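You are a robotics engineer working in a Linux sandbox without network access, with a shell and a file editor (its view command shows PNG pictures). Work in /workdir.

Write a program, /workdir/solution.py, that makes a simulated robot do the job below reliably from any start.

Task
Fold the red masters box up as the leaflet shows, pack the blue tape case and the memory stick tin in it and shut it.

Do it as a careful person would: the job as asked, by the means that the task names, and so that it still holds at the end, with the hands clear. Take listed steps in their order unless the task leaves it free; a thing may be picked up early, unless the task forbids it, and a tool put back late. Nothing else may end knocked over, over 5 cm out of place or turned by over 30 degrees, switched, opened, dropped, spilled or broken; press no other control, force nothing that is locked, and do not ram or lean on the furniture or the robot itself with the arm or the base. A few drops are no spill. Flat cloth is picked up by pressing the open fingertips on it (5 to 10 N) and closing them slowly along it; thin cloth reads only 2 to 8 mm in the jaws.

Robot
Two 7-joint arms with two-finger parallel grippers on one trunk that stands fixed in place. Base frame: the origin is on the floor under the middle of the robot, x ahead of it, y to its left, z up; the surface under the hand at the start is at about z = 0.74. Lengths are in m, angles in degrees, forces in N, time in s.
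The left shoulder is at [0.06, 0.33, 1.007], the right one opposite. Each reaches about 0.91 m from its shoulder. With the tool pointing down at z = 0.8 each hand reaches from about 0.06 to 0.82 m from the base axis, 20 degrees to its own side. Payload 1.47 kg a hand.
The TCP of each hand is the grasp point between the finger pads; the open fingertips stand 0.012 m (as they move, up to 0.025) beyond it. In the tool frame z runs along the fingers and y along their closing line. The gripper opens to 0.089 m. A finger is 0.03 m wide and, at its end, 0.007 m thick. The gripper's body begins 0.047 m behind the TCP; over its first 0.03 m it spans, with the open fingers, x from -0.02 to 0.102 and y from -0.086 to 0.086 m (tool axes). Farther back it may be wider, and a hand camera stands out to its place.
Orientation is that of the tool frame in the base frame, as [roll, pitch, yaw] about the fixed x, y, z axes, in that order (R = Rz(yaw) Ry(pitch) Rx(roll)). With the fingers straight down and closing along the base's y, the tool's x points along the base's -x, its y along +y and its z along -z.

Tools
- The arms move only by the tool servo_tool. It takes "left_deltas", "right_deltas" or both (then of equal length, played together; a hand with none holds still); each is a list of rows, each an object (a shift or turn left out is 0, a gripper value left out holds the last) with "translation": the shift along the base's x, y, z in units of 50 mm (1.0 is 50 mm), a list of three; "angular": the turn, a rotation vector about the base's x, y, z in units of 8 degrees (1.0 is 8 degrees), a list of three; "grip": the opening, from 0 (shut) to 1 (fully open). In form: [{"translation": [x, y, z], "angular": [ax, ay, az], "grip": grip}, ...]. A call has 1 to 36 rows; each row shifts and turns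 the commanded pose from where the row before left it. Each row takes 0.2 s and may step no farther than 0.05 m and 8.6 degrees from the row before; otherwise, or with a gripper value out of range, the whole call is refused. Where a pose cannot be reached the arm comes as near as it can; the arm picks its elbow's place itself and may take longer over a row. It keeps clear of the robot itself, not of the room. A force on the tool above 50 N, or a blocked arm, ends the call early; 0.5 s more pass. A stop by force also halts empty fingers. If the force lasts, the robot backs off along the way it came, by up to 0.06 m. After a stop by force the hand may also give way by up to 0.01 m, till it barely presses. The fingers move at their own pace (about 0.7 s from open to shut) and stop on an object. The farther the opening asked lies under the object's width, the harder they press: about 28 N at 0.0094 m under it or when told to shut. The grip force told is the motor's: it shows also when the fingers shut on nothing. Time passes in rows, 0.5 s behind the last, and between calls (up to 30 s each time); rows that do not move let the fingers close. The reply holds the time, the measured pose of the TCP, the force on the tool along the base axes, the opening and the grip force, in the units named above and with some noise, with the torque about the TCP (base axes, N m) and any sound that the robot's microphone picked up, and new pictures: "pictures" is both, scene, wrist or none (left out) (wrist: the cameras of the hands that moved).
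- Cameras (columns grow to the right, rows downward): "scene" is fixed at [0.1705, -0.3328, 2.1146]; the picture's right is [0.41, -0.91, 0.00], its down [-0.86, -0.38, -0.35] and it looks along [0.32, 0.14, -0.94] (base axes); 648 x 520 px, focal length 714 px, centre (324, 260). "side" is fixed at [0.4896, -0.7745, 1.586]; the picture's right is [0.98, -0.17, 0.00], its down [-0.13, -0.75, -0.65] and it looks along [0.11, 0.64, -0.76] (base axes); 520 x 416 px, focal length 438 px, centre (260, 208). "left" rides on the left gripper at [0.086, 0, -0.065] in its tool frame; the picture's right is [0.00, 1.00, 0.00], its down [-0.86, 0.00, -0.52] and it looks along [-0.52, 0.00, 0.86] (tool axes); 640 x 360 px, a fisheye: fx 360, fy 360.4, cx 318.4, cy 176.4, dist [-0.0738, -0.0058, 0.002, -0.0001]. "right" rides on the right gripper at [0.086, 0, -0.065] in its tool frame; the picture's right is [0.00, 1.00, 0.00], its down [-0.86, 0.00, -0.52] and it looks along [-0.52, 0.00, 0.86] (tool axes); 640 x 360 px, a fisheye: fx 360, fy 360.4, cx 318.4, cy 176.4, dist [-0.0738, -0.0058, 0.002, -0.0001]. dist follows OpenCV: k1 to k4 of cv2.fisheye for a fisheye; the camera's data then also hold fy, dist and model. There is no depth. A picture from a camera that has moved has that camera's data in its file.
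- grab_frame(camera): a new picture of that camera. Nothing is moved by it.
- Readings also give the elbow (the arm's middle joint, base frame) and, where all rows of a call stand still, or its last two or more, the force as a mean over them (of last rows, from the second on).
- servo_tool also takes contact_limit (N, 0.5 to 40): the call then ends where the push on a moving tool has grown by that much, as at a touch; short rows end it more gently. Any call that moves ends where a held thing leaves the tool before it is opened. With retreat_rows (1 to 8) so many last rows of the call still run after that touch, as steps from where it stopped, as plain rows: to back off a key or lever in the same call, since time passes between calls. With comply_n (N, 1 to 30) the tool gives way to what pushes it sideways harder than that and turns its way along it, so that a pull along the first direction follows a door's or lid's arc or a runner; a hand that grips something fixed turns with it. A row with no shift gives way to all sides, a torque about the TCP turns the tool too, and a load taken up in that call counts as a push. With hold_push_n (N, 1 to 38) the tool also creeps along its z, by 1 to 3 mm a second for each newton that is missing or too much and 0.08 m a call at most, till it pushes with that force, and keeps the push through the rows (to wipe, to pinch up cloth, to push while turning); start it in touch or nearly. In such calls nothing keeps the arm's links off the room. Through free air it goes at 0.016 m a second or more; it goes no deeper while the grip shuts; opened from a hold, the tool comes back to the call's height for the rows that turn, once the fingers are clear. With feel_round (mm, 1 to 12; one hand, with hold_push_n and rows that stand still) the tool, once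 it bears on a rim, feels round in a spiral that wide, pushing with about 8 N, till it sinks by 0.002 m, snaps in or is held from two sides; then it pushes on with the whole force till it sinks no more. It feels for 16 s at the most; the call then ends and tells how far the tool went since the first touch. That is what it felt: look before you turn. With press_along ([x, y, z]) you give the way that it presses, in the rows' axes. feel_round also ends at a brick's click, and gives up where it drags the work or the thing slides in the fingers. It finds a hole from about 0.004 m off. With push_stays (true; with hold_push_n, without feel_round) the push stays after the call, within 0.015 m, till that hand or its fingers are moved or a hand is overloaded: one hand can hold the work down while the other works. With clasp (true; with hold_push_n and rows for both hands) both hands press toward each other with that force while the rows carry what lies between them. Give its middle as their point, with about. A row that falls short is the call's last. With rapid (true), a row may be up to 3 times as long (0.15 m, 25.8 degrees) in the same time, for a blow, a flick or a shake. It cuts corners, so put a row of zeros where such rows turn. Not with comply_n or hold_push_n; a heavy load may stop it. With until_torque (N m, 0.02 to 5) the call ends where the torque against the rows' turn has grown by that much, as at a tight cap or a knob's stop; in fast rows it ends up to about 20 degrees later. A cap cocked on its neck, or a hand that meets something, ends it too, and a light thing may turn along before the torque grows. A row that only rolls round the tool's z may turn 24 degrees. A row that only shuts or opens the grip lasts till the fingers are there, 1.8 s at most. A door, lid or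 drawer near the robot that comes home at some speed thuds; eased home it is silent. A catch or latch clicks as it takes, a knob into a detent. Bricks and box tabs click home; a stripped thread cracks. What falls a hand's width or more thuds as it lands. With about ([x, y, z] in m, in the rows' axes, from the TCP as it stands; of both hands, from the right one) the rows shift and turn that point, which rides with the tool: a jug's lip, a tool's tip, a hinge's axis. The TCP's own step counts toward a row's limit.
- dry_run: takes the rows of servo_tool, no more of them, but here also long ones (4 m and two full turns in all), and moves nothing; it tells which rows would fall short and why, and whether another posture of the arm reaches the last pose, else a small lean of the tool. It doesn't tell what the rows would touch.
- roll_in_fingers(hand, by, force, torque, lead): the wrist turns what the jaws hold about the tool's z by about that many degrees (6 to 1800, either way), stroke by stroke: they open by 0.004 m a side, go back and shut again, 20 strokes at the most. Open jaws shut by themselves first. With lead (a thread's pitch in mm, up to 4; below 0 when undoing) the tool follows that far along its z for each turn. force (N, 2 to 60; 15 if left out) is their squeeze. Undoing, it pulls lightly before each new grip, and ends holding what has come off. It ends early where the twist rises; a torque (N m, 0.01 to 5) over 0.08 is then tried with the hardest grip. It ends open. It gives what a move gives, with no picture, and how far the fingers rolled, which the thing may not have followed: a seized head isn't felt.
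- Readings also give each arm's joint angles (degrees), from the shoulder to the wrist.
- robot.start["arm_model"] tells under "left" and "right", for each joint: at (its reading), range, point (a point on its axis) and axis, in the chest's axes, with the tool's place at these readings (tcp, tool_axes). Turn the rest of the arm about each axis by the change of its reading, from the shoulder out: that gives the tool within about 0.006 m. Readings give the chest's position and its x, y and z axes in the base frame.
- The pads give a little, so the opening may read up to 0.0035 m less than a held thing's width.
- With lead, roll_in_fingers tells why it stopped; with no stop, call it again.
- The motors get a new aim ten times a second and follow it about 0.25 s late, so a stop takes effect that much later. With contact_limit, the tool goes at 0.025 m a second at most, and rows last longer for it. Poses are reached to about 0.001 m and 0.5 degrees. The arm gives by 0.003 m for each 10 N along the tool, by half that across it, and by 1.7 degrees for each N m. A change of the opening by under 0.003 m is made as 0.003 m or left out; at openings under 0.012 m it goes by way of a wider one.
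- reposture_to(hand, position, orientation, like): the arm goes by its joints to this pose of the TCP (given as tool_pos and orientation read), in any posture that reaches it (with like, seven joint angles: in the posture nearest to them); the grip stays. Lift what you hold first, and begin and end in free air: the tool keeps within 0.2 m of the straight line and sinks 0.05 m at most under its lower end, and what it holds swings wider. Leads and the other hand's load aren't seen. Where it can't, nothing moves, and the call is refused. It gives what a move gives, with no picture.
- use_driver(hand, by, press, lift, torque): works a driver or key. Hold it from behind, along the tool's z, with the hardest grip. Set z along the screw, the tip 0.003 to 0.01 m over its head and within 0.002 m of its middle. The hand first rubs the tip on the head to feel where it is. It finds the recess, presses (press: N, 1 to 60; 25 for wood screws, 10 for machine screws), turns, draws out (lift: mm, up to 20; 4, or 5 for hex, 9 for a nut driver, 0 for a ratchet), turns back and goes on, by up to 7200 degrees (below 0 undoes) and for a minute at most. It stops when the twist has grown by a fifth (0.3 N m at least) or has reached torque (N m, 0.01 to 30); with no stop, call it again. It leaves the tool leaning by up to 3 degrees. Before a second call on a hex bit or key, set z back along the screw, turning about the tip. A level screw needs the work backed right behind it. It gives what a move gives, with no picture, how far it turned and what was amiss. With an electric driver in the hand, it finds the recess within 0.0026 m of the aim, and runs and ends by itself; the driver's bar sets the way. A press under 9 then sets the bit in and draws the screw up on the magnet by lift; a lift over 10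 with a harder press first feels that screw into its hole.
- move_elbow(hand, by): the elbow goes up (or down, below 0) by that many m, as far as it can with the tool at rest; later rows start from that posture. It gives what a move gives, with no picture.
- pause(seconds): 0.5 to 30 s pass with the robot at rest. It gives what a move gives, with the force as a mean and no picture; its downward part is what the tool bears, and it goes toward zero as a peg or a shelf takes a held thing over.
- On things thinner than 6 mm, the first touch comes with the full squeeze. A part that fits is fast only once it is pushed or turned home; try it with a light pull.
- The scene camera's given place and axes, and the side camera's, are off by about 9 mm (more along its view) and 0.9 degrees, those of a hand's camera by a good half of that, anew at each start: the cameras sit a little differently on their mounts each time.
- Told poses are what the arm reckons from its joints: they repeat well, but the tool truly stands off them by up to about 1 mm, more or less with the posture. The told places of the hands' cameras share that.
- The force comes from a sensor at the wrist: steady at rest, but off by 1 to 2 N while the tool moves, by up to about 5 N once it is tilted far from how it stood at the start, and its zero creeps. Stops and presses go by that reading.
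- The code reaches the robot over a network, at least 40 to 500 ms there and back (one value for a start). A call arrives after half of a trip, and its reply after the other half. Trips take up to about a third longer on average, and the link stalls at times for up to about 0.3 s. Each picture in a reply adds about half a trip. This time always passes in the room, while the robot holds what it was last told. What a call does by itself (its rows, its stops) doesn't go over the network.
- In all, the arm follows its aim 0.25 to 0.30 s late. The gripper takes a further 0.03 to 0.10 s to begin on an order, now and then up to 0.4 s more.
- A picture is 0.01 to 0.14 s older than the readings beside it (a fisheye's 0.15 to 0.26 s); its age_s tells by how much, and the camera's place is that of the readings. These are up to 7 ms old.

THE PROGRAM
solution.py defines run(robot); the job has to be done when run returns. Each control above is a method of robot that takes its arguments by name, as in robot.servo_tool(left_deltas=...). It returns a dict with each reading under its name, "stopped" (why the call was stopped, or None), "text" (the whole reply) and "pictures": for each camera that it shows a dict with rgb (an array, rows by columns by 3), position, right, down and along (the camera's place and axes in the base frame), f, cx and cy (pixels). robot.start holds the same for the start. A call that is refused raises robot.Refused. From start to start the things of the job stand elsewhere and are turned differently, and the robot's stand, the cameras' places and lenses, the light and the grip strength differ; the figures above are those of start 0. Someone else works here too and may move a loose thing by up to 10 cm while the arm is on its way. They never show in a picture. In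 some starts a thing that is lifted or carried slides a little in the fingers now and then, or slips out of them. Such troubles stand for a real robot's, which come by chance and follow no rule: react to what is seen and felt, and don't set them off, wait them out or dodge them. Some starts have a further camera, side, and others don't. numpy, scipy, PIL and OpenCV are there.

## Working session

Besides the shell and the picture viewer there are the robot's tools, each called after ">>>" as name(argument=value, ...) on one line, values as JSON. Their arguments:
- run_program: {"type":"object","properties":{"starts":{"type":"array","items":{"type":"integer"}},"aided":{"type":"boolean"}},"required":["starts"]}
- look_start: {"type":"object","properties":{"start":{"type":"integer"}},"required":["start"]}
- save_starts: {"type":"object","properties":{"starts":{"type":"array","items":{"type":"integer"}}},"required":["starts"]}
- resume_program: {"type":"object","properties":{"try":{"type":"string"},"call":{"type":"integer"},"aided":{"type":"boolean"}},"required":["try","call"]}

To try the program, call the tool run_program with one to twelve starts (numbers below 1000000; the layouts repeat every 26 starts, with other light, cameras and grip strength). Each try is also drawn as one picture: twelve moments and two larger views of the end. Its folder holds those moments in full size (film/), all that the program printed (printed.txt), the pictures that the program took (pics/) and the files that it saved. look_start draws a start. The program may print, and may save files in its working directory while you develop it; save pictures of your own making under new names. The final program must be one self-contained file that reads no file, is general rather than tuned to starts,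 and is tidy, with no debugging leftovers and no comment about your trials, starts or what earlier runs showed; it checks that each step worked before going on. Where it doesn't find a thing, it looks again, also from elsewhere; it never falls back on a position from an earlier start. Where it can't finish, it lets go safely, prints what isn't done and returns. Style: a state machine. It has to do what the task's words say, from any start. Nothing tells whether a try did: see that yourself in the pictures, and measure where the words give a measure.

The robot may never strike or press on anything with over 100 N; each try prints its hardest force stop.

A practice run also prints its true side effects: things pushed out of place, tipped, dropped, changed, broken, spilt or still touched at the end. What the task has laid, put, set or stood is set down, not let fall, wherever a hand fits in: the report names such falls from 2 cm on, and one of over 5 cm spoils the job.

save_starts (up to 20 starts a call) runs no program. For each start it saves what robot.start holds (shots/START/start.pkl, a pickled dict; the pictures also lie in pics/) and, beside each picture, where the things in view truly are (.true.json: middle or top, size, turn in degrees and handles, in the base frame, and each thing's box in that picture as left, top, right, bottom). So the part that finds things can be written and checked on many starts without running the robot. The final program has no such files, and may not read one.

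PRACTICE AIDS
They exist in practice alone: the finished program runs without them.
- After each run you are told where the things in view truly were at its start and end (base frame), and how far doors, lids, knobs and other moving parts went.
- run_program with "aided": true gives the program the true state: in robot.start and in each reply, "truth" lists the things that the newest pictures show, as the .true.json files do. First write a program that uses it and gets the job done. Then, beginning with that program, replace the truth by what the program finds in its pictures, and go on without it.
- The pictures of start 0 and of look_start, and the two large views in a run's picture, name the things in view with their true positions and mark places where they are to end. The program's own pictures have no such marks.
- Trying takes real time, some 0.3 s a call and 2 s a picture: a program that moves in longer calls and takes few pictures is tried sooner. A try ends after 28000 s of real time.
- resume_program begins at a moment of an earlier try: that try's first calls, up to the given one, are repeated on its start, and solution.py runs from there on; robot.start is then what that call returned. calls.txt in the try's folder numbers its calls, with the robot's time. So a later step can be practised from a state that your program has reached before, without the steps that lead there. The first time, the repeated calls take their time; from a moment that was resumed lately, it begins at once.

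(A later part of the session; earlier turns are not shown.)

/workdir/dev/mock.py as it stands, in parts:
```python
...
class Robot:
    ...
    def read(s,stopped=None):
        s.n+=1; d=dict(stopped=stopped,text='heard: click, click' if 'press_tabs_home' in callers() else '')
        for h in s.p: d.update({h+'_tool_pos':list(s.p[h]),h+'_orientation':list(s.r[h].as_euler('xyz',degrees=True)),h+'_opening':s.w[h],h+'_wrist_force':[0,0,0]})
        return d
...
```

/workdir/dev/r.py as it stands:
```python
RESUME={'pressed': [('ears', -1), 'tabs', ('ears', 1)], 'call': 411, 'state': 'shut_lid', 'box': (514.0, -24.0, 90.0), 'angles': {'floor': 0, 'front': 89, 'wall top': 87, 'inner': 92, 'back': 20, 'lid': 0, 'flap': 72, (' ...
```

```bash
cd /workdir; cat src/2_*.py; ls src
```

```text
# ---------------------------------------------------------------- hands

def tip(x, y, z, azimuth, lean=(0, 0), width=0):
    """A hand pose: the middle of the fingertips, the way that the camera stands out,
    the lean of the hand's upper end toward x and y, and the opening."""
    return np.array([x, y, z, azimuth, *lean, width], float)


def lean_turn(lean):
    return Rotation.from_rotvec(np.radians([-lean[1], lean[0], 0]))


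def corner(point, offset, azimuth, lean=(0, 0), width=0):
    """The pose that brings the spot at a level offset from the fingertips' middle to a point."""
    middle = np.array(point, float) - lean_turn(lean).apply([*offset, 0])
    return tip(*middle, azimuth, lean, width)


def changed(pose, z=None, width=None):
    pose = pose.copy()
    if z is not None:
        pose[2] = z
    if width is not None:
        pose[6] = width
    return pose


def finger_reach(width):
    """How far the fingertips stand beyond the TCP at this opening."""
    return np.sqrt(55 ** 2 - (width / 2 - 9) ** 2) - 30


def widened(pose, width):
    """An upright pose with another opening and the same TCP."""
    return changed(pose, pose[2] + finger_reach(pose[6]) - finger_reach(width), width)


class Hand:
    """One arm. Paths are lists of tip poses in a frame."""

    FINGERS_DOWN = Rotation.from_euler('x', 180, degrees=True)
    STILL = {'translation': [0, 0, 0]}

    def __init__(self, robot, name):
        self.robot, self.name = robot, name
        self.side = 1 if name == 'left' else -1
        self.shoulder = np.array([60.0, 330.0 * self.side])
        self.mid_azimuth = -35 * self.side
        self.parking = tip(300, 450 * self.side, 220, 90 * self.side)
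        self.reading = robot.start
        self.clicks = 0
        self.holding = False
        self.load = None
        self.width = self.opening()
        self.aim = self.tool()

    def tool(self):
        return (to_mm(self.reading[self.name + '_tool_pos']),
                Rotation.from_euler('xyz', self.reading[self.name + '_orientation'], degrees=True))

    def opening(self):
        return self.reading[self.name + '_opening'] * 1000

    def force(self, frame):
        force = self.reading.get(self.name + '_mean force', self.reading[self.name + '_wrist_force'])
        return np.array(force) @ frame.matrix

    def measured(self, frame):
        return self._pose_of(frame, *self.tool(), self.opening())

    def aimed(self, frame):
        return self._pose_of(frame, *self.aim, self.width)

    def nearest_in_reach(self, frame, x, y):
        offset = frame.to_world([x, y, 0])[:2] - self.shoulder
        return frame.to_local([*(self.shoulder + offset * min(1, 660 / np.linalg.norm(offset))), 0])[:2]

    def _pose_of(self, frame, tcp, turn, width):
        middle = frame.to_local(tcp + turn.apply([0, 0, finger_reach(width)]))
        local = frame.turn.inv() * turn
        up = local.apply([0, 0, -1])
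        lean = up[:2] * np.degrees(np.arccos(min(1, up[2]))) / max(1e-9, np.hypot(*up[:2]))
        out = (lean_turn(lean).inv() * local).apply([1, 0, 0])
        azimuth = wrap(np.degrees(np.arctan2(out[1], out[0])), self.mid_azimuth - frame.yaw)
        return tip(*middle, azimuth, lean, width)

    def _tool_at(self, frame, pose):
        turn = frame.turn * lean_turn(pose[4:6]) * turn_z(pose[3]) * self.FINGERS_DOWN
        return frame.to_world(pose[:3]) - turn.apply([0, 0, finger_reach(pose[6])]), turn

    def _servo(self, rows, **options):
        self.reading = self.robot.servo_tool(**{self.name + '_deltas': rows}, **options)
        self.clicks += sum(line.count('click') for line in self.reading['text'].split('\n') if 'heard' in line)
        return self.reading['stopped']

    def move(self, frame, path, step=45, still=0, **options):
        """Follow the path in rows of at most step mm. Tells whether a touch ended it."""
        poses, last = [], self.aimed(frame)
        for pose in np.atleast_2d(path).copy():
            pose[3] = wrap(pose[3], self.mid_azimuth - frame.yaw)
            change = pose - last
            travel = np.linalg.norm(change[:3]) + 0.45 * np.linalg.norm(change[4:6])
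            count = int(np.ceil(max(travel / step, np.linalg.norm(change[3:6]) / 8, 1) - 1e-6))
            poses += [last + change * (i + 1) / count for i in range(count)]
            last = pose
        return self._follow([(*self._tool_at(frame, p), p[6]) for p in poses + [last] * still], **options)

    def _follow(self, targets, **options):
        while targets:
            rows, taken = [], []
            while targets and len(rows) < 36:
                tcp, turn, width = targets.pop(0)
                shift = (tcp - self.aim[0]) / 50
                twist = np.degrees((turn * self.aim[1].inv()).as_rotvec()) / 8
                count = int(max(np.linalg.norm(shift), np.linalg.norm(twist) / 1.05)) + 1
                if rows and len(rows) + count > 36:
                    targets.insert(0, (tcp, turn, width))
                    break
                row = {'translation': list(shift / count), 'angular': list(twist / count)}
                if abs(width - self.width) > 1e-6:
                    row['grip'] = float(np.clip(width / FULL_OPENING, 0, 1))
                rows += [row] * count
                taken += [(tcp, turn, width)] * count
                self.aim, self.width = (tcp, turn), width
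            stopped = self._servo(rows, **options)
            if not stopped and 'out of reach' not in self.reading['text']:
                continue
            self.aim = self.tool()
            if stopped and 'as was asked' in stopped:
                return True
            self.width = self.opening()
            if not stopped or 'held thing left' not in stopped:
                raise StepFailed(f'the {self.name} arm {stopped or "cannot reach"}')
            self.check_load()
            row = int(re.search(r'row (\d+)', stopped).group(1))
            targets = taken[min(row, len(taken)) - 1:] + targets
        return False

    def fly(self, frame, path, **options):
        """Move through free air, and count from where the hand then truly stands."""
        self.move(frame, path, still=2, **options)
        self.aim = self.tool()

    def travel(self, frame, pose, height=110):
        """Go up to this height at least, across, and down to a pose in free air."""
        if self.holding:
            self.rise()
        here = self.aimed(frame)
        self.fly(frame, [changed(here, max(here[2], height)), changed(pose, max(pose[2], height)), pose])

    def lower(self, frame, pose):
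        """Come down from above to a pose between things, gently on the last part."""
        above = changed(pose, max(55, pose[2] + 15))
        self.travel(frame, above, min(110, max(above[2], self.aimed(frame)[2])))
        if self.move(frame, pose, still=2, contact_limit=7):
            raise StepFailed(f'the {self.name} hand met something on its way down')

    def grip(self, width):
        self._follow([(*self.aim, width)] * 3)

    def take(self, width, thickness):
        """Close to this width on a thing of this thickness."""
        self.grip(width)
        self.load = thickness
        self.check_load()

    def check_load(self):
        if self.load and abs(self.opening() - self.load) > min(3.5, 0.7 * self.load):
            self.release()
            raise StepFailed(f'the {self.name} hand does not hold its load')

    def release(self):
        width, self.load = max(36, self.opening() + 14), None
        self.grip(min(width, FULL_OPENING))

    def set_down(self):
        """Lower the load, if there is one, till it stands on something, and let go of it."""
        if self.load:
            self.move(WORLD, changed(self.aimed(WORLD), 0), contact_limit=5)
            self.release()

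    def park(self, height=110):
        if np.linalg.norm(self.aimed(WORLD)[:3] - self.parking[:3]) > 10:
            try:
                self.rise(height)
                self.travel(WORLD, self.parking)
            except StepFailed:
                self.reposture(self.parking)

    def wait(self, seconds):
        self.reading = self.robot.pause(seconds=seconds)

    def press(self, force, give=0.23, brace=(0, 0, 0)):
        """Bear down on what lies just under the fingertips, and keep that push up. The arm gives outward
        under it (mm for each N), which a shift toward the shoulder makes up for. brace is a further shift,
        against a push that is to come."""
        inward = np.array([*(self.shoulder - self.aim[0][:2]), 0])
        shift = {'translation': list((inward / np.linalg.norm(inward) * give * force + brace) / 50 / 6)}
        self.holding = True
        stopped = self._servo([self.STILL] * 3 + [shift] * 6 + [self.STILL] * 3,
                              hold_push_n=force, push_stays=True, press_along=[0, 0, -1])
        self.aim = self.tool()
        if stopped:
            raise StepFailed(f'the {self.name} arm {stopped}')

    def rise(self, z=110):
        """Go straight up to this height, if the hand is under it."""
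        pose = self.aimed(WORLD)
        for _ in range(2 if self.holding else 1):
            self.fly(WORLD, changed(pose, z=max(z, pose[2])))
        self.holding = False

    def slide_with(self, frame, stations):
        """Take what the hand pinches, which stands at frame, through these frames."""
        pose, targets = self.aimed(frame), []
        for goal in stations:
            change = np.array([goal.x - frame.x, goal.y - frame.y, goal.yaw - frame.yaw])
            count = int(max(np.hypot(*change[:2]) / 15, abs(change[2]) / 4)) + 1
            for i in range(count):
                between = Frame(*([frame.x, frame.y, frame.yaw] + change * (i + 1) / count))
                targets.append((*self._tool_at(between, pose), self.width))
            frame = goal
        self._follow(targets)

    def reposture(self, pose):
        """Go to a pose by the joints, with the elbow up and the wrist in the middle of its range."""
        tcp, turn = self._tool_at(WORLD, pose)
        like = self._joints_for(np.array(to_metres(tcp)), turn, [35, 10, 0, 110, 0, 60, self.side * pose[3] + 35])
        self.reading = self.robot.reposture_to(hand=self.name, position=to_metres(tcp), like=like,
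                                               orientation=list(turn.as_euler('xyz', degrees=True)))
        self.aim = self.tool()

    def _joints_for(self, position, turn, seed):
        start = self.robot.start
        model = start['arm_model'][self.name]
        chest, axes = np.array(start['chest position']), np.array(start['chest axes'])
        points, directions = np.array(model['point']) @ axes + chest, np.array(model['axis']) @ axes
        directions /= np.linalg.norm(directions, axis=1)[:, None]

        def error(joints):
            tcp = np.array(model['tcp']) @ axes + chest
            tool = Rotation.from_matrix((np.array(model['tool_axes']) @ axes).T)
            for i in reversed(range(7)):
                joint = Rotation.from_rotvec(directions[i] * np.radians(joints[i] - model['at'][i]))
                tcp, tool = joint.apply(tcp - points[i]) + points[i], joint * tool
            return np.r_[tcp - position, 0.3 * (tool * turn.inv()).as_rotvec(), 1e-4 * (joints - seed)]

        return list(least_squares(error, np.array(seed, float)).x)

1_base.py
2_hand.py
3_box.py
4_vision.py
5_folding.py
6_job.py
```

```bash
cd /workdir; ls runs/096_start123 runs/096_start123/pics | head -90; sed -n 250,494p runs/096_start123/calls.txt | cut -c1-170
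```

```text
runs/096_start123:
calls.txt
film
film.png
pics
printed.txt
solution.py

runs/096_start123/pics:
000_left.json
000_left.png
000_right.json
000_right.png
000_scene.json
000_scene.png
000_side.json
000_side.png
007_scene.json
007_scene.png
009_right.json
009_right.png
013_right.json
013_right.png
019_left.json
019_left.png
024_left.json
024_left.png
026_left.json
026_left.png
031_scene.json
031_scene.png
034_left.json
034_left.png
036_left.json
036_left.png
048_left.json
048_left.png
052_scene.json
052_scene.png
055_right.json
055_right.png
058_right.json
058_right.png
065_left.json
065_left.png
102_right.json
102_right.png
107_left.json
107_left.png
116_left.json
116_left.png
123_right.json
123_right.png
160_left.json
160_left.png
167_right.json
167_right.png
170_right.json
170_right.png
178_right.json
178_right.png
199_right.json
199_right.png
203_right.json
203_right.png
208_left.json
208_left.png
212_left.json
212_left.png
219_left.json
219_left.png
240_left.json
240_left.png
244_left.json
244_left.png
247_left.json
247_left.png
255_left.json
255_left.png
260_right.json
260_right.png
273_right.json
273_right.png
308_left.json
308_left.png
312_right.json
312_right.png
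320_right.json
320_right.png
322_right.json
250 690.4 s servo_tool
251 692.8 s servo_tool
252 696.0 s servo_tool
253 697.4 s servo_tool
254 698.7 s servo_tool
255 700.0 s servo_tool
256 704.7 s servo_tool
257 705.9 s servo_tool
258 707.2 s servo_tool
259 708.5 s servo_tool
260 714.7 s servo_tool
261 714.9 s grab_frame
262 716.5 s servo_tool
263 722.6 s servo_tool
264 726.9 s servo_tool
265 727.1 s grab_frame
266 731.4 s servo_tool
267 734.0 s servo_tool
268 735.7 s servo_tool
269 740.1 s servo_tool
270 743.6 s servo_tool
271 745.1 s servo_tool
272 749.4 s servo_tool
273 749.6 s grab_frame
274 751.5 s servo_tool
275 751.7 s grab_frame
276 755.1 s servo_tool
277 755.3 s grab_frame
278 760.4 s servo_tool
279 763.7 s servo_tool
280 766.8 s servo_tool
281 769.7 s servo_tool
282 769.9 s grab_frame
283 772.4 s servo_tool
284 774.5 s servo_tool
285 778.3 s servo_tool
286 779.9 s servo_tool
287 781.8 s servo_tool
288 783.3 s servo_tool
289 784.8 s servo_tool
290 786.4 s servo_tool
291 787.7 s servo_tool
292 789.4 s servo_tool
293 791.0 s servo_tool
294 792.2 s servo_tool
295 793.7 s servo_tool
296 795.2 s servo_tool
297 797.1 s servo_tool
298 800.0 s servo_tool
299 802.2 s servo_tool
300 803.5 s servo_tool
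301 808.0 s servo_tool
302 811.5 s servo_tool
303 811.7 s grab_frame
304 815.1 s servo_tool
305 815.3 s grab_frame
306 820.3 s servo_tool
307 823.6 s servo_tool
308 826.7 s servo_tool
309 829.6 s servo_tool
310 829.8 s grab_frame
311 832.3 s servo_tool
312 834.4 s servo_tool
313 837.5 s servo_tool
314 839.0 s servo_tool
315 840.9 s servo_tool
316 842.4 s servo_tool
317 844.0 s servo_tool
318 845.7 s servo_tool
319 847.4 s servo_tool
320 848.9 s servo_tool
321 850.9 s servo_tool
322 853.8 s servo_tool
323 855.9 s servo_tool
324 857.2 s servo_tool
325 861.8 s servo_tool
326 865.3 s servo_tool
327 865.5 s grab_frame
328 868.8 s servo_tool
329 869.0 s grab_frame
330 874.0 s servo_tool
331 877.3 s servo_tool
332 880.4 s servo_tool
333 883.4 s servo_tool
334 883.6 s grab_frame
335 886.1 s servo_tool
336 888.2 s servo_tool
337 891.2 s servo_tool
338 892.8 s servo_tool
339 894.7 s servo_tool
340 896.2 s servo_tool
341 897.7 s servo_tool
342 899.5 s servo_tool
343 901.2 s servo_tool
344 902.7 s servo_tool
345 904.6 s servo_tool
346 907.5 s servo_tool
347 909.7 s servo_tool
348 911.0 s servo_tool
349 915.5 s servo_tool
350 919.0 s servo_tool
351 919.2 s grab_frame
352 922.4 s servo_tool
353 922.6 s grab_frame
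354 927.5 s servo_tool
355 930.8 s servo_tool
356 933.9 s servo_tool
357 936.8 s servo_tool
358 937.0 s grab_frame
359 939.5 s servo_tool
360 941.6 s servo_tool
361 944.7 s servo_tool
362 946.2 s servo_tool
363 948.1 s servo_tool
364 949.6 s servo_tool
365 951.4 s servo_tool
366 953.1 s servo_tool
367 954.6 s servo_tool
368 956.5 s servo_tool
369 959.5 s servo_tool
370 961.6 s servo_tool
371 962.9 s servo_tool
372 967.5 s servo_tool
373 971.0 s servo_tool
374 971.2 s grab_frame
375 974.3 s servo_tool
376 974.5 s grab_frame
377 979.6 s servo_tool
378 982.9 s servo_tool
379 986.0 s servo_tool
380 989.0 s servo_tool
381 989.2 s grab_frame
382 991.7 s servo_tool
383 993.8 s servo_tool
384 996.9 s servo_tool
385 998.4 s servo_tool
386 1000.3 s servo_tool
387 1001.9 s servo_tool
388 1003.6 s servo_tool
389 1005.3 s servo_tool
390 1006.6 s servo_tool
391 1008.5 s servo_tool
392 1011.5 s servo_tool
393 1013.7 s servo_tool
394 1015.1 s servo_tool
395 1019.6 s servo_tool
396 1023.1 s servo_tool
397 1023.3 s grab_frame
398 1025.1 s servo_tool
399 1028.6 s servo_tool
400 1033.5 s servo_tool
401 1036.2 s servo_tool
402 1038.0 s servo_tool
403 1039.1 s servo_tool
404 1040.6 s servo_tool
405 1042.3 s servo_tool
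406 1046.3 s servo_tool
407 1049.8 s servo_tool
408 1050.0 s grab_frame
409 1053.3 s servo_tool
410 1053.5 s grab_frame
411 1058.3 s servo_tool
412 1061.6 s servo_tool
413 1064.7 s servo_tool
414 1068.4 s servo_tool
415 1068.7 s grab_frame
416 1071.2 s servo_tool
417 1073.3 s servo_tool
418 1076.4 s servo_tool
419 1077.9 s servo_tool
420 1079.8 s servo_tool
421 1081.9 s servo_tool
422 1083.4 s servo_tool
423 1084.9 s servo_tool
424 1086.4 s servo_tool
425 1088.3 s servo_tool
426 1089.2 s servo_tool
427 1090.9 s servo_tool
428 1092.4 s servo_tool
429 1094.0 s servo_tool
430 1095.5 s servo_tool
431 1097.0 s servo_tool
432 1098.7 s servo_tool
433 1100.5 s servo_tool
434 1103.6 s servo_tool
435 1106.2 s servo_tool
436 1109.5 s servo_tool
437 1113.2 s pause
438 1116.9 s servo_tool
439 1119.0 s servo_tool
440 1121.5 s servo_tool
441 1123.7 s servo_tool
442 1126.7 s servo_tool
443 1128.2 s servo_tool
444 1130.2 s servo_tool
445 1131.7 s servo_tool
446 1133.2 s servo_tool
447 1134.5 s servo_tool
448 1136.0 s servo_tool
449 1137.6 s servo_tool
450 1139.1 s servo_tool
451 1140.6 s servo_tool
452 1142.2 s servo_tool
453 1144.2 s servo_tool
454 1146.0 s servo_tool
455 1149.1 s servo_tool
456 1151.6 s servo_tool
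457 1154.9 s servo_tool
458 1156.4 s servo_tool
459 1158.0 s servo_tool
460 1159.5 s servo_tool
461 1163.2 s pause
462 1167.1 s servo_tool
463 1169.2 s servo_tool
464 1171.3 s servo_tool
465 1175.2 s servo_tool
466 1178.3 s servo_tool
467 1179.8 s servo_tool
468 1181.8 s servo_tool
469 1183.3 s servo_tool
470 1184.8 s servo_tool
471 1186.8 s servo_tool
472 1188.3 s servo_tool
473 1189.9 s servo_tool
474 1191.4 s servo_tool
475 1192.9 s servo_tool
476 1194.4 s servo_tool
477 1195.9 s servo_tool
478 1197.5 s servo_tool
479 1199.0 s servo_tool
480 1202.9 s servo_tool
481 1206.1 s servo_tool
482 1208.6 s servo_tool
483 1212.2 s servo_tool
484 1213.7 s servo_tool
485 1215.2 s servo_tool
486 1218.9 s pause
487 1221.8 s servo_tool
488 1223.6 s servo_tool
489 1224.9 s servo_tool
490 1227.8 s servo_tool
491 1229.5 s servo_tool
492 1230.8 s servo_tool
493 1232.3 s servo_tool
494 1236.8 s servo_tool
```

```bash
cd /workdir; ls runs/096_start123/pics | grep png | tail -32 | tr '\n' ' '; cat dev/mk.py; cat dev/mont.py; cat dev/dbg.py; cat dev/c.py; cat B R X
```

```text
203_right.png 208_left.png 212_left.png 219_left.png 240_left.png 244_left.png 247_left.png 255_left.png 260_right.png 273_right.png 308_left.png 312_right.png 320_right.png 322_right.png 325_right.png 330_left.png 352_right.png 354_right.png 359_left.png 377_right.png 379_right.png 385_left.png 402_right.png 404_right.png 410_left.png 426_right.png 428_right.png 434_left.png 450_right.png 462_right.png 464_right.png 469_left.png #!/usr/bin/env python3
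# dev/mk.py run call state [extra files] : rebuild the job's knowledge of an unaided run (late states), build a resume version
import sys,glob,os,json,cv2,numpy as np
src=''.join(open(f).read() for f in sorted(glob.glob('/workdir/src/*.py'))); exec(src)
def pic(f):
    p=json.load(open(f[:-4]+'.json')); p['rgb']=cv2.imread(f)[...,::-1]; return p
def calib(d):
    fs=sorted(f for f in glob.glob(d+'/pics/*.png') if not os.path.basename(f).startswith('000'))
    mounts={n:np.zeros(6) for n in ('left','right','scene','side')}; V=lambda f:View(pic(f),mounts[f.split('_')[-1][:-4]])
    angles=dict.fromkeys(BOX.panels,0); v=V(fs[0]); b=fit_box([v],search_box(v,angles,range(-180,180,5)),angles)[0]
    views=[V(f) for f in fs[1:6]]; b=fit_box(views,b,angles,reaches=(40,20,10))[0]; r=fit_box(views,b,angles,calibrate=True)
    return mounts,r,V,fs
if __name__=='__main__':
    d=glob.glob(f'/workdir/runs/{sys.argv[1]}*')[0]; mounts,r,V,fs=calib(d); np.set_printoptions(precision=2,suppress=True)
    print(r[0].x,r[0].y,r[0].yaw,r[2:],mounts['left'],mounts['right'])
    A={'floor':0,'front':89,'wall top':87,'inner':92,'back':20,'lid':0,'flap':72}
    for s in (1,-1): A.update({('side',s):89,('wing',s):90,('ear',s,1):83,('ear',s,-1):83})
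    S=dict(pressed=[('ears',-1),'tabs',('ears',1)],call=int(sys.argv[2]),state=sys.argv[3],box=(514.,-24.,90.),angles=A,mounts={k:v.tolist() for k,v in mounts.items()},tape=(480.,-12.,90.),tin=(556.,-12.,90.),cams=['scene'])
    open('/workdir/dev/r.py','w').write('RESUME='+repr(S)+'\n'); os.system('/workdir/B dev/dbg.py dev/c.py dev/r.py '+' '.join(sys.argv[4:]))
import sys, cv2, numpy as np, glob
def mont(files,out,cols=3,scale=1.0,gamma=1.0):
    ims=[]
    for f in files:
        im=cv2.imread(f); 
        im=(255*(im/255.)**gamma).astype(np.uint8)
        im=cv2.resize(im,(int(640*scale),int(360*scale)))
        cv2.putText(im,f.split('/')[-3][-8:]+' '+f.split('/')[-1],(5,18),0,0.55,(0,255,255),2)
        ims.append(im)
    while len(ims)%cols: ims.append(np.zeros_like(ims[0]))
    cv2.imwrite(out,np.vstack([np.hstack(ims[i:i+cols]) for i in range(0,len(ims),cols)]))
if __name__=='__main__':
    run=sys.argv[1]
    mont([glob.glob(f'runs/{run}/pics/{int(n):03d}_*.png')[0] for n in sys.argv[2:]],'/tmp/m.png',gamma=0.7)


# ======== debug layer
import pickle, traceback, sys as _sys, builtins
_LOG=open('log.txt','w'); _TR=open('trace.txt','w')
np.set_printoptions(suppress=True,precision=1,linewidth=200)
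def log(*a):
    _LOG.write(' '.join(str(x) for x in a)+'\n'); _LOG.flush()
def print(*a):
    log('>>',*a); builtins.print(*a)
SHORT={'left side':('LS',('side',1)),'right side':('RS',('side',-1)),'left front ear':('LF',('ear',1,-1)),'right front ear':('RF',('ear',-1,-1)),'left back ear':('LB',('ear',1,1)),'right back ear':('RB',('ear',-1,1)),'front wall':('FW','front'),'wall top':('WT','wall top'),'inner wall':('IW','inner'),'back wall':('BW','back'),'lid':('LID','lid'),'left lid wing':('LW',('wing',1)),'right lid wing':('RW',('wing',-1)),'lid flap':('FL','flap')}
KEY={v[1]:(v[0],k) for k,v in SHORT.items()}
class Spy:
    def __init__(s,robot):
        s._r=robot; s.T={}; s.last={}; s.n=0; s.t=0; s.Refused=robot.Refused; s.start=robot.start; s._see(robot.start)
    def _see(s,r):
        s.t=r.get('time',s.t) or s.t
        for t in r.get('truth') or []: s.T[t['name'].replace('red masters box ','')]=t
    def __getattr__(s,k):
        f=getattr(s._r,k)
        def g(**kw):
            r=f(**kw); s.n+=1; s._see(r)
            if 'left_tool_pos' in r:
                c=[n for n in _caller() if n not in ('g','_servo','_follow','move','_tmove','fly','travel','_tpress')]
                _TR.write(f"{s.n} {s.t:.0f} {k[:5]} {'L' if 'left_deltas' in kw else 'R' if 'right_deltas' in kw else '-'} {c[1][:12]}/{c[0][:10]} "+' '.join(f"{h[0].upper()}{to_mm(r[h+'_tool_pos'])} F{np.array(r.get(h+'_mean force',r[h+'_wrist_force']))} w{r[h+'_opening']*1000:.1f}" for h in ('left','right'))+f" J{[[int(j) for j in r[h+'_joint angles']] for h in ('left','right')]}\n"); _TR.flush()
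            if r.get('stopped') and 'as was asked' not in r['stopped'] and 'held thing left' not in r['stopped']: log('   STOP',s.n,r['stopped'][:160])
            for l in r['text'].split('\n'):
                if any(w in l for w in ('out of reach','heard','clear of')): log('   !',s.n,l[:160])
            return r
        return g
    def changes(s):
        return ' '.join(f"{v[0]}={s.T[n]['now']:.0f}" for n,v in SHORT.items() if n in s.T and abs(s.T[n]['now']-s.last.get(n,0))>0.9 and not s.last.update({n:s.T[n]['now']}))
    def frame(s):
        b=s.T.get('red masters box')
        return b and Frame(b['centre'][0]*1000,b['centre'][1]*1000,wrap(b['yaw']+90))
SAVED={}; VISITS={}; MAXV=9; RESUME=None; TRACE=set(); PEEK=set(); STOP_AFTER=None; AFTER=set(); KEEP=[]
def _caller():
    f=_sys._getframe(2); names=[]
    while f: names.append(f.f_code.co_name); f=f.f_back
    return names
_move=Hand.move
def _tmove(self,frame,path,**kw):
    r=_move(self,frame,path,**kw); c=_caller()
    if c[0] in TRACE|PEEK:
        if c[0] in PEEK and SPY.T: SPY.grab_frame(camera=self.name)
        log('    ',c[0][:6],SPY.n,'aim',np.atleast_2d(path)[-1][:3],'at',self.measured(frame)[:3],f'w{self.opening():.1f}','F',self.force(frame),'touch' if r else '',SPY.changes())
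    return r
Hand.move=_tmove
_press=Hand.press
def _tpress(self,*a,**k):
    _press(self,*a,**k); c=_caller()
    if c[0] in TRACE|PEEK:
        if c[0] in PEEK and SPY.T: SPY.grab_frame(camera=self.name)
        log('     press',SPY.n,'at',self.measured(_sys._getframe(1).f_locals.get('box',WORLD))[:3],'F',self.force(WORLD),SPY.changes())
Hand.press=_tpress
_fit_box=fit_box; _SH=[]
def _logfit(who,frame,angles,names,extra):
    F=SPY.frame()
    e=f'err {F.to_local(frame.origin)[:2]} {wrap(frame.yaw-F.yaw):.1f}' if F else f'at {frame.x:.0f},{frame.y:.0f},{frame.yaw:.1f}'
    log('  fit',who,SPY.n,e,extra,*[f"{KEY[k][0] if k in KEY else k}~{angles[k]:.0f}" for k in names],'|',SPY.changes())
def fit_box(views,frame,angles,loose=(),**kw):
    r=_fit_box(views,frame,angles,loose,**kw); c=_caller()
    if 'fit' in c[:2]: _SH.append(f'{r[3]*100:.0f}')
    else: _logfit(c[0][:9],r[0],r[1],loose,f'{r[2]} {r[3]:.2f}')
    return r
_jfit=Job.fit
def _tfit(self,view,loose=(),stages=(),*a,**kw):
    _SH.clear(); c=_caller()
    KEEP.append(dict(n=SPY.n,lens={**view.lens,'rgb':cv2.imencode('.png',np.asarray(view.lens['rgb'],np.uint8))[1]},mount=view.mount.copy(),frame=(self.box.x,self.box.y,self.box.yaw),angles=dict(self.angles),loose=loose,stages=stages,truth=dict(SPY.T),who=c[:4]))
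    try: _jfit(self,view,loose,stages,*a,**kw)
    finally: _logfit(c[0][:7],self.box,self.angles,list(dict.fromkeys([*loose,*[k for o in stages for k in o[0] if k[0]!='ear']])),'/'.join(_SH))
Job.fit=_tfit
_find=Job.find_item
def _tfind(self,item):
    h=_find(self,item); t=[t for n,t in SPY.T.items() if item.name in n]
    log('  item',item.name,SPY.n,f'{item.frame.x:.0f},{item.frame.y:.0f},{item.frame.yaw:.0f}',*[f"true {to_mm(t['centre'])} {t['yaw']:.0f} tilt {t['tilt']}" for t in t]); return h
Job.find_item=_tfind
def _wrap_after(name):
    f=globals()[name]
    def g(hand,*a,**k):
        r=f(hand,*a,**k)
        if SPY.T and name in AFTER: SPY.grab_frame(camera='scene'); log('  after',name,SPY.n,SPY.changes())
        return r
    globals()[name]=g
for _n in ('lift_edge','overfold','fold_ear','square_side','raise_front','crease_wall_top','roll_inner_wall','press_tabs_home','crease_back_wall','raise_lid','tuck_lid'): _wrap_after(_n)
def _wrap_state(name):
    f=getattr(Job,name)
    def g(self):
        key=name+(str(VISITS[name]) if VISITS.get(name) else ''); VISITS[name]=VISITS.get(name,0)+1
        log(f'[{key}] call {SPY.n} t={SPY.t:.0f}')
        if VISITS[name]>MAXV: raise SystemError('stop')
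        fr=lambda f:f and (float(f.x),float(f.y),float(f.yaw))
        SAVED[key]=dict(pressed=list(self.pressed),call=SPY.n,state=name,box=fr(self.box),angles={k:float(v) for k,v in self.angles.items()},mounts={k:v.tolist() for k,v in self.mounts.items()},tape=fr(self.tape.frame),tin=fr(self.tin.frame),cams=self.fixed_cameras)
        open('saved.txt','w').write(repr(SAVED))
        r=f(self)
        if name==STOP_AFTER and r: raise SystemError('stop')
        return r
    setattr(Job,name,g)
for _n in STATES: _wrap_state(_n)
_run=run
def run(robot):
    global SPY
    global STATES
    SPY=Spy(robot)
    if RESUME:
        SPY.n=RESUME['call']; STATES=STATES[STATES.index(RESUME['state']):]
        robot.start.setdefault('pictures',{})
        _init=Job.__init__
        def init(self,r):
            _init(self,r); fr=lambda f:f and Frame(*f)
            self.box=fr(RESUME['box']); self.angles.update(RESUME['angles']); self.pressed=set(RESUME.get('pressed') or []); self.mounts={k:np.array(v) for k,v in RESUME['mounts'].items()}
            self.tape.frame=fr(RESUME['tape']); self.tin.frame=fr(RESUME['tin']); self.fixed_cameras=RESUME['cams']
        Job.__init__=init
        if 'left_tool_pos' not in robot.start: SPY.start={**robot.start,**SPY.pause(seconds=0.5)}
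    try:
        if 'exp' in globals():
            job=Job(SPY); SPY.grab_frame(camera='scene'); log(SPY.changes()); exp(job)
        else: _run(SPY)
    except SystemError: pass
    except Exception: log(traceback.format_exc())
    if SPY.T: SPY.grab_frame(camera='scene'); log('END',' '.join(f"{v[0]}={SPY.T[n]['now']:.0f}" for n,v in SHORT.items() if n in SPY.T))
    log('calls',SPY.n,'t',SPY.t)
    pickle.dump(KEEP,open('fits.pkl','wb'))

def peek(h,box,tag=''):
    SPY.grab_frame(camera=h.name); log('  ',tag,SPY.n,'at',h.measured(box)[:3],f'w{h.opening():.1f}','F',h.force(box),SPY.changes())
AFTER={'overfold','raise_front','crease_wall_top','roll_inner_wall','press_tabs_home','raise_lid','tuck_lid'}; PEEK={'lower_lid'}; TRACE={'lift_edge','tuck_lid','roll_inner_wall'}; MAXV=6

_stray=stray_red
def stray_red(*a):
    r=_stray(*a); log('  stray',round(r,3)); return r
_ea=ear_angle
def ear_angle(v,f,a,e):
    r=_ea(v,f,a,e); log('  ear',KEY[e][0],r,'true',round(SPY.T.get(KEY[e][1],{}).get('now',0),1)); return r
#!/bin/bash
# build solution.py from src/, plus optional debug files
cd /workdir; cat src/*.py "$@" > solution.py; python3 -m pyflakes solution.py 2>/dev/null | head; python3 -c "import ast;ast.parse(open('solution.py').read())"
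#!/usr/bin/env python3
# ./R run_prefix state : build solution.py to resume at that state of that run; prints the call number
import sys,glob,os
d=glob.glob(f'/workdir/runs/{sys.argv[1]}*')[0]; S=eval(open(d+'/saved.txt').read())[sys.argv[2]]
open('/workdir/dev/r.py','w').write('RESUME='+repr(S)+'\n'); os.system('/workdir/B dev/dbg.py dev/c.py dev/r.py'); print(os.path.basename(d),'call',S['call'], 'calls.txt has',len(open(d+'/calls.txt').readlines()))
#!/usr/bin/env python3
# ./X run_prefix state call file : experiment exp(job) from that call, with the job's knowledge as saved at that state
import sys,glob,os
d=glob.glob(f'/workdir/runs/{sys.argv[1]}*')[0]; S=eval(open(d+'/saved.txt').read())[sys.argv[2]]; S['call']=int(sys.argv[3])
open('/workdir/dev/r.py','w').write('RESUME='+repr(S)+'\n'); os.system(f'/workdir/B dev/dbg.py dev/r.py {sys.argv[4]}')
```

```bash
cd /workdir; python3 dev/mont.py 096_start123 325 330 354 359 434 450 462 464 469; sed -n 1,12p runs/096_start123/calls.txt; grep -c grab runs/096_start123/calls.txt
```

```text
1 5.5 s reposture_to
2 6.8 s servo_tool
3 12.1 s reposture_to
4 13.4 s servo_tool
5 13.7 s grab_frame
6 17.5 s servo_tool
7 17.7 s grab_frame
8 25.7 s servo_tool
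9 26.8 s servo_tool
10 27.0 s grab_frame
11 28.4 s servo_tool
12 36.4 s servo_tool
55
```

View /tmp/m.png

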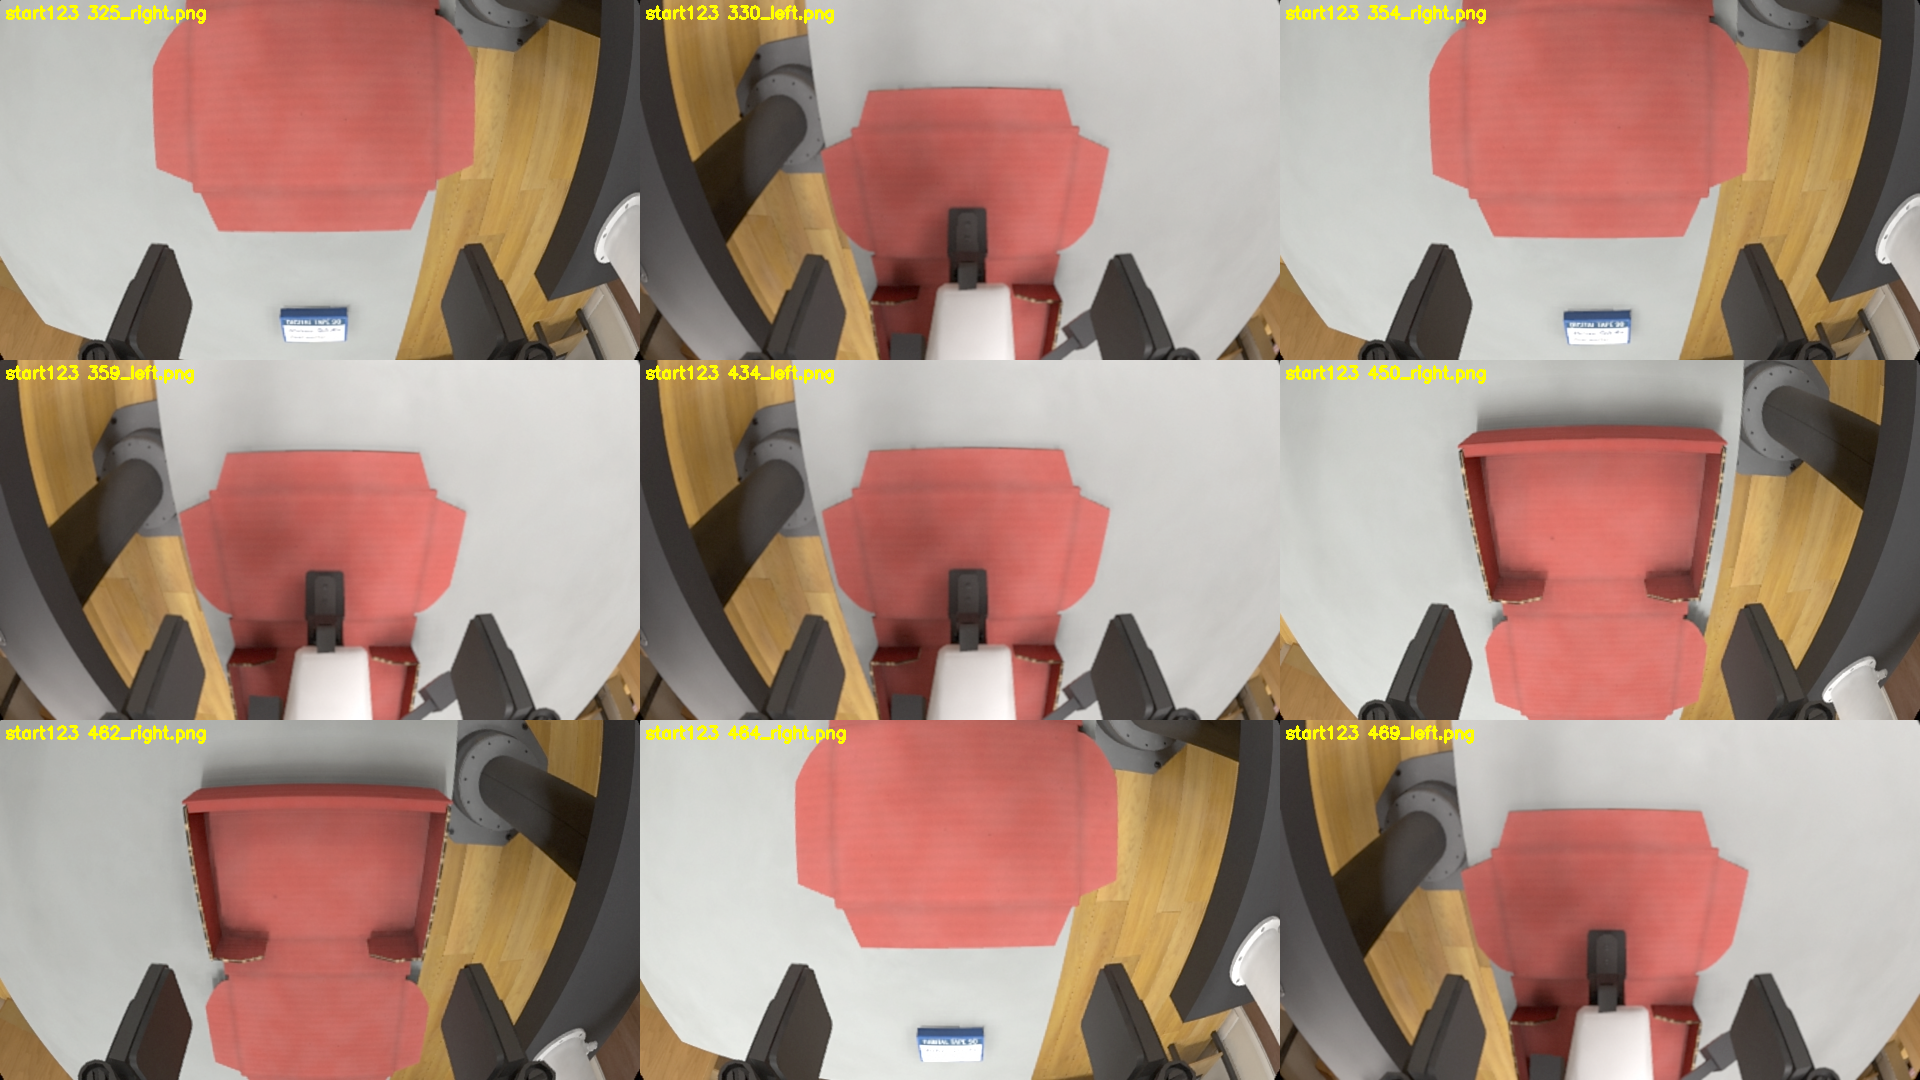

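```bash
cd /workdir
python3 dev/mk.py 096_start123 273 fold_wings_and_flap
python3 - <<'E'
s=open('/workdir/dev/r.py').read(); exec(s)
R=RESUME; R['angles'].update({'flap':0,('wing',1):0,('wing',-1):0}); R['box']=(515.,-28.,90.); R['tape']=(520.,440.,0.); R['tin']=(565.,-369.,97.)
open('/workdir/dev/r.py','w').write('RESUME='+repr(R)+'\nMAXV=1\n')
E
./B dev/dbg.py dev/c.py dev/r.py; tail -3 solution.py | cut -c1-300
```

```text
604.7240492438149 -52.211072237240444 35.8378603642475 (1464, 0.991198375084631) [-1.18 -2.1  -1.23  0.2  -0.66  0.29] [ 0.09  1.76 -0.42  0.1   0.07  0.49]
    r=_ea(v,f,a,e); log('  ear',KEY[e][0],r,'true',round(SPY.T.get(KEY[e][1],{}).get('now',0),1)); return r
RESUME={'pressed': [('ears', -1), 'tabs', ('ears', 1)], 'call': 273, 'state': 'fold_wings_and_flap', 'box': (515.0, -28.0, 90.0), 'angles': {'floor': 0, 'front': 89, 'wall top': 87, 'inner': 92, 'back': 20, 'lid': 0, 'flap': 0, ('side', 1): 89, ('wing', 1): 0, ('ear', 1, 1): 83, ('ear', 1, -1): 83, 
MAXV=1
```

>>> resume_program(try="096_start123", call=273, aided=true)

```text
start 123: the program ran to its end; ended at 933 s after 90 calls; force stops 0; side effects: none; picture: runs/097_start123/film.png
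truly, at the start (base frame, m): red masters box middle [0.605, -0.052, 0.741], turned -54.0 degrees; blue tape case middle [0.561, 0.174, 0.748], turned -89.0 degrees; red masters box inside top [0.607, -0.051, 0.743], turned -54.0 degrees; memory stick tin middle [0.565, -0.369, 0.748], turned -83.0 degrees; red masters box inner wall middle [0.496, -0.132, 0.741], turned to 0.0 degrees (shut 90.0, open 0.0); red masters box left side middle [0.54, 0.037, 0.741], turned to 0.0 degrees (shut 90.0, open 0.0); red masters box wall top middle [0.514, -0.119, 0.741], turned to 0.0 degrees (shut 90.0, open 0.0); red masters box left front ear middle [0.466, -0.017, 0.741], turned to 0.0 degrees (shut 90.0, open 0.0); red masters box front wall middle [0.532, -0.106, 0.741], turned to -0.0 degrees (shut 90.0, open 0.0); red masters box left back ear middle [0.613, 0.09, 0.741], turned to 0.0 degrees (shut 90.0, open 0.0); red masters box right front ear middle [0.597, -0.195, 0.741], turned to 0.0 degrees (shut 90.0, open 0.0); red masters box left lid wing middle [0.69, 0.135, 0.741], turned to 0.0 degrees (shut 90.0, open 0.0); red masters box right side middle [0.671, -0.141, 0.741], turned to 0.0 degrees (shut 90.0, open 0.0); red masters box back wall middle [0.679, 0.002, 0.741], turned to 0.0 degrees (shut 90.0, open 0.0); red masters box lid middle [0.748, 0.052, 0.741], turned to 0.0 degrees (shut 90.0, open 0.0)
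truly, at the end (base frame, m): red masters box middle [0.516, -0.025, 0.741], turned -1.0 degrees; blue tape case middle [0.521, 0.44, 0.748], turned -180.0 degrees; red masters box inside top [0.516, -0.023, 0.743], turned -1.0 degrees; memory stick tin middle [0.565, -0.369, 0.748], turned -83.0 degrees; red masters box lid middle [0.519, 0.146, 0.777], turned to 0.2 degrees (shut 90.0, open 0.0); red masters box lid flap middle [0.521, 0.207, 0.814], turned to 72.8 degrees (shut 90.0, open 0.0); red masters box left lid wing middle [0.433, 0.145, 0.791], turned to 90.4 degrees (shut 90.0, open 0.0); red masters box right lid wing middle [0.605, 0.141, 0.791], turned to 94.5 degrees (shut 90.0, open 0.0); red masters box back wall middle [0.518, 0.065, 0.748], turned to 19.7 degrees (shut 90.0, open 0.0); red masters box left back ear middle [0.447, 0.046, 0.761], turned to 87.2 degrees (shut 90.0, open 0.0); red masters box right back ear middle [0.587, 0.044, 0.761], turned to 84.8 degrees (shut 90.0, open 0.0); red masters box left side middle [0.424, -0.022, 0.761], turned to 89.2 degrees (shut 90.0, open 0.0); red masters box right side middle [0.607, -0.027, 0.761], turned to 89.2 degrees (shut 90.0, open 0.0); red masters box wall top middle [0.514, -0.093, 0.779], turned to 91.2 degrees (shut 90.0, open 0.0); red masters box inner wall middle [0.514, -0.089, 0.761], turned to 87.7 degrees (shut 90.0, open 0.0); red masters box front wall middle [0.514, -0.096, 0.761], turned to 89.2 degrees (shut 90.0, open 0.0)
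truly, parts that move: red masters box inner wall turns from 90 (shut) to 0 (open) degrees: 0 at the start, -0.9 to 108.2 on the way, 87.7 at the end; red masters box left side turns from 90 (shut) to 0 (open) degrees: 0 at the start, 0 to 146.4 on the way, 89.2 at the end; red masters box wall top turns from 90 (shut) to 0 (open) degrees: 0 at the start, 0 to 99.2 on the way, 91.2 at the end; red masters box left front ear turns from 90 (shut) to 0 (open) degrees: 0 at the start, -28.1 to 143.5 on the way, 89.5 at the end; red masters box front wall turns from 90 (shut) to 0 (open) degrees: -0 at the start, -0 to 90.6 on the way, 89.2 at the end; red masters box left back ear turns from 90 (shut) to 0 (open) degrees: 0 at the start, -28.1 to 157.1 on the way, 87.2 at the end; red masters box right front ear turns from 90 (shut) to 0 (open) degrees: 0 at the start, -28 to 139.1 on the way, 89.5 at the end; red masters box left lid wing turns from 90 (shut) to 0 (open) degrees: 0 at the start, 0 to 156.1 on the way, 90.4 at the end
```

```bash
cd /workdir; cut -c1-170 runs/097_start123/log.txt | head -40
```

```text
[fold_wings_and_flap] call 273 t=750
  fit measure 275 err [1.5 0.1] -0.2 98/92/86/87/98/90/86/85/98/98/98/98 BW~20 LW~0 RW~0 FL~0 | LS=89 RS=89 LF=90 RF=90 LB=87 RB=85 FW=89 WT=91 IW=88 BW=20
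  fit fold_wi 277 err [0.2 1.3] -0.2 99/99/96/83/99/100/96/96/99/98/91/73 BW~20 LW~1 RW~-0 FL~-2 | 
  fit fold_wing 282 err [-4.5  0.8] -0.2 209 0.97 floor~18 BW~18 | 
     lift_e 286 aim [190.  108.6   0.9] at [190.2 108.3   0.8] w40.0 F [-0.  -0.9 -0.1]  
     lift_e 287 aim [190.   99.6  -0.6] at [189.9  99.5   0.3] w40.0 F [-0.2 -0.1  1.5]  
     lift_e 288 aim [190.   95.6  -1.9] at [190.   96.6  -0.3] w41.5 F [-0.5  3.4  4.7]  
     lift_e 289 aim [190.   91.6  -1.9] at [190.5  95.4  -0.8] w42.3 F [-0.8  8.5  6.6]  
     lift_e 290 aim [190.   87.6  -1.2] at [191.1  93.7  -0.7] w43.5 F [ 0.1 11.2  6.3]  
     lift_e 291 aim [190.   84.7  -0.6] at [191.   93.3  -1.2] w44.4 F [ 0. 16.  9.]  
     lift_e 293 aim [190.   85.3   6.5] at [192.4  92.4   2.3] w41.5 F [ 1.9  9.9 -0.9]  LW=6
     lift_e 294 aim [190.   79.7  10.7] at [192.9  88.7   4.8] w42.3 F [ 2.9 12.8 -2.6]  LW=11
     lift_e 295 aim [190.   77.1  16.8] at [193.2  86.1  11.5] w42.3 F [ 2.8 13.6 -1. ]  LW=25
     lift_e 296 aim [190.   75.5  20.7] at [193.4  82.7  17.7] w42.3 F [ 2.9 13.1  2.7]  LW=38
     lift_e 297 aim [190.   73.9  22.7] at [192.1  77.7  21.2] w41.2 F [ 2.8 11.   3.7]  LW=54
     lift_e 298 aim [190.   71.5  24.8] at [191.5  73.6  23.8] w40.9 F [1.6 6.  1.8]  LW=64
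     lift_e 299 aim [190.  106.6  47.4] at [189.3 105.8  47.2] w38.9 F [-0.2 -0.8  0. ]  LW=30
  after overfold 306 LW=90
     lift_e 311 aim [ 190.  -108.6    0.9] at [ 190.  -109.4    2.9] w40.0 F [ 0.1 -0.4  3.3]  
     lift_e 312 aim [190.  -99.6   0.3] at [ 190.  -103.2    3. ] w40.3 F [ 0.2 -2.9  4.1]  
     lift_e 313 aim [190.  -95.6  -0.1] at [ 190.  -101.8    2.8] w42.3 F [ -1.2 -10.4   0.5]  
     lift_e 314 aim [190.  -91.6  -1.6] at [ 190.2 -101.2    3.1] w43.5 F [ -1.2 -14.6   0.2]  
     lift_e 315 aim [190.  -89.6   0.6] at [ 189.9 -100.4    6.1] w44.4 F [ -1.2 -17.7  -0.1]  RW=7
     lift_e 316 aim [190.  -90.5   5.2] at [ 190.  -100.     8.8] w43.5 F [ -1.5 -15.5  -0.9]  RW=12
     lift_e 317 aim [190.  -89.2  11.5] at [189.9 -98.   15.4] w43.5 F [ -0.9 -14.4   0.2]  RW=25
     lift_e 318 aim [190.  -87.2  15.7] at [190.  -95.   20.5] w42.9 F [ -0.7 -12.3   1.9]  RW=37
     lift_e 319 aim [190.  -83.7  19.1] at [190.  -91.6  24.4] w42.9 F [ -0.5 -11.3   3.3]  RW=46
     lift_e 320 aim [190.  -80.7  22.2] at [189.8 -88.1  27.8] w42.3 F [  0.4 -10.    4. ]  RW=54
     lift_e 321 aim [ 190.  -106.6   47.4] at [ 189.8 -107.    47. ] w40.0 F [-0.3 -0.8  0.1]  RW=24
  after overfold 330 RW=95
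     lift_e 335 aim [265.6   0.    0.9] at [266.   -0.5   3.1] w40.3 F [0.  1.1 4.8]  
     lift_e 336 aim [256.6   0.    1. ] at [259.   -1.6   3.3] w40.9 F [ 2.8 -0.1  4.6]  
     lift_e 337 aim [252.6   0.    1. ] at [254.6  -1.7   3.2] w40.9 F [ 3.  -0.3  5. ]  
     lift_e 338 aim [248.6   0.    1.1] at [253.9  -2.1   3. ] w41.5 F [ 6.5 -1.1  4.7]  
     lift_e 339 aim [244.6   0.    1.1] at [253.1  -2.    3. ] w42.9 F [11.1 -1.1  3.5]  
     lift_e 340 aim [240.7   0.    0.7] at [252.   -2.1   3.1] w44.1 F [15.7  0.4  5.4]  
     lift_e 341 aim [240.3   0.    6.8] at [251.6  -2.1   6. ] w44.4 F [16.6 -2.  -0.6]  FL=6
     lift_e 342 aim [240.5   0.   11.9] at [251.   -2.   10.5] w43.5 F [14.5 -2.5 -1.7]  FL=14
     lift_e 343 aim [238.6   0.   17. ] at [248.4  -2.1  17.1] w43.5 F [14.2 -1.3  1.4]  FL=28
     lift_e 344 aim [236.6   0.   20.3] at [245.6  -1.8  21.1] w43.5 F [13.2 -0.8  3.1]  FL=38
```

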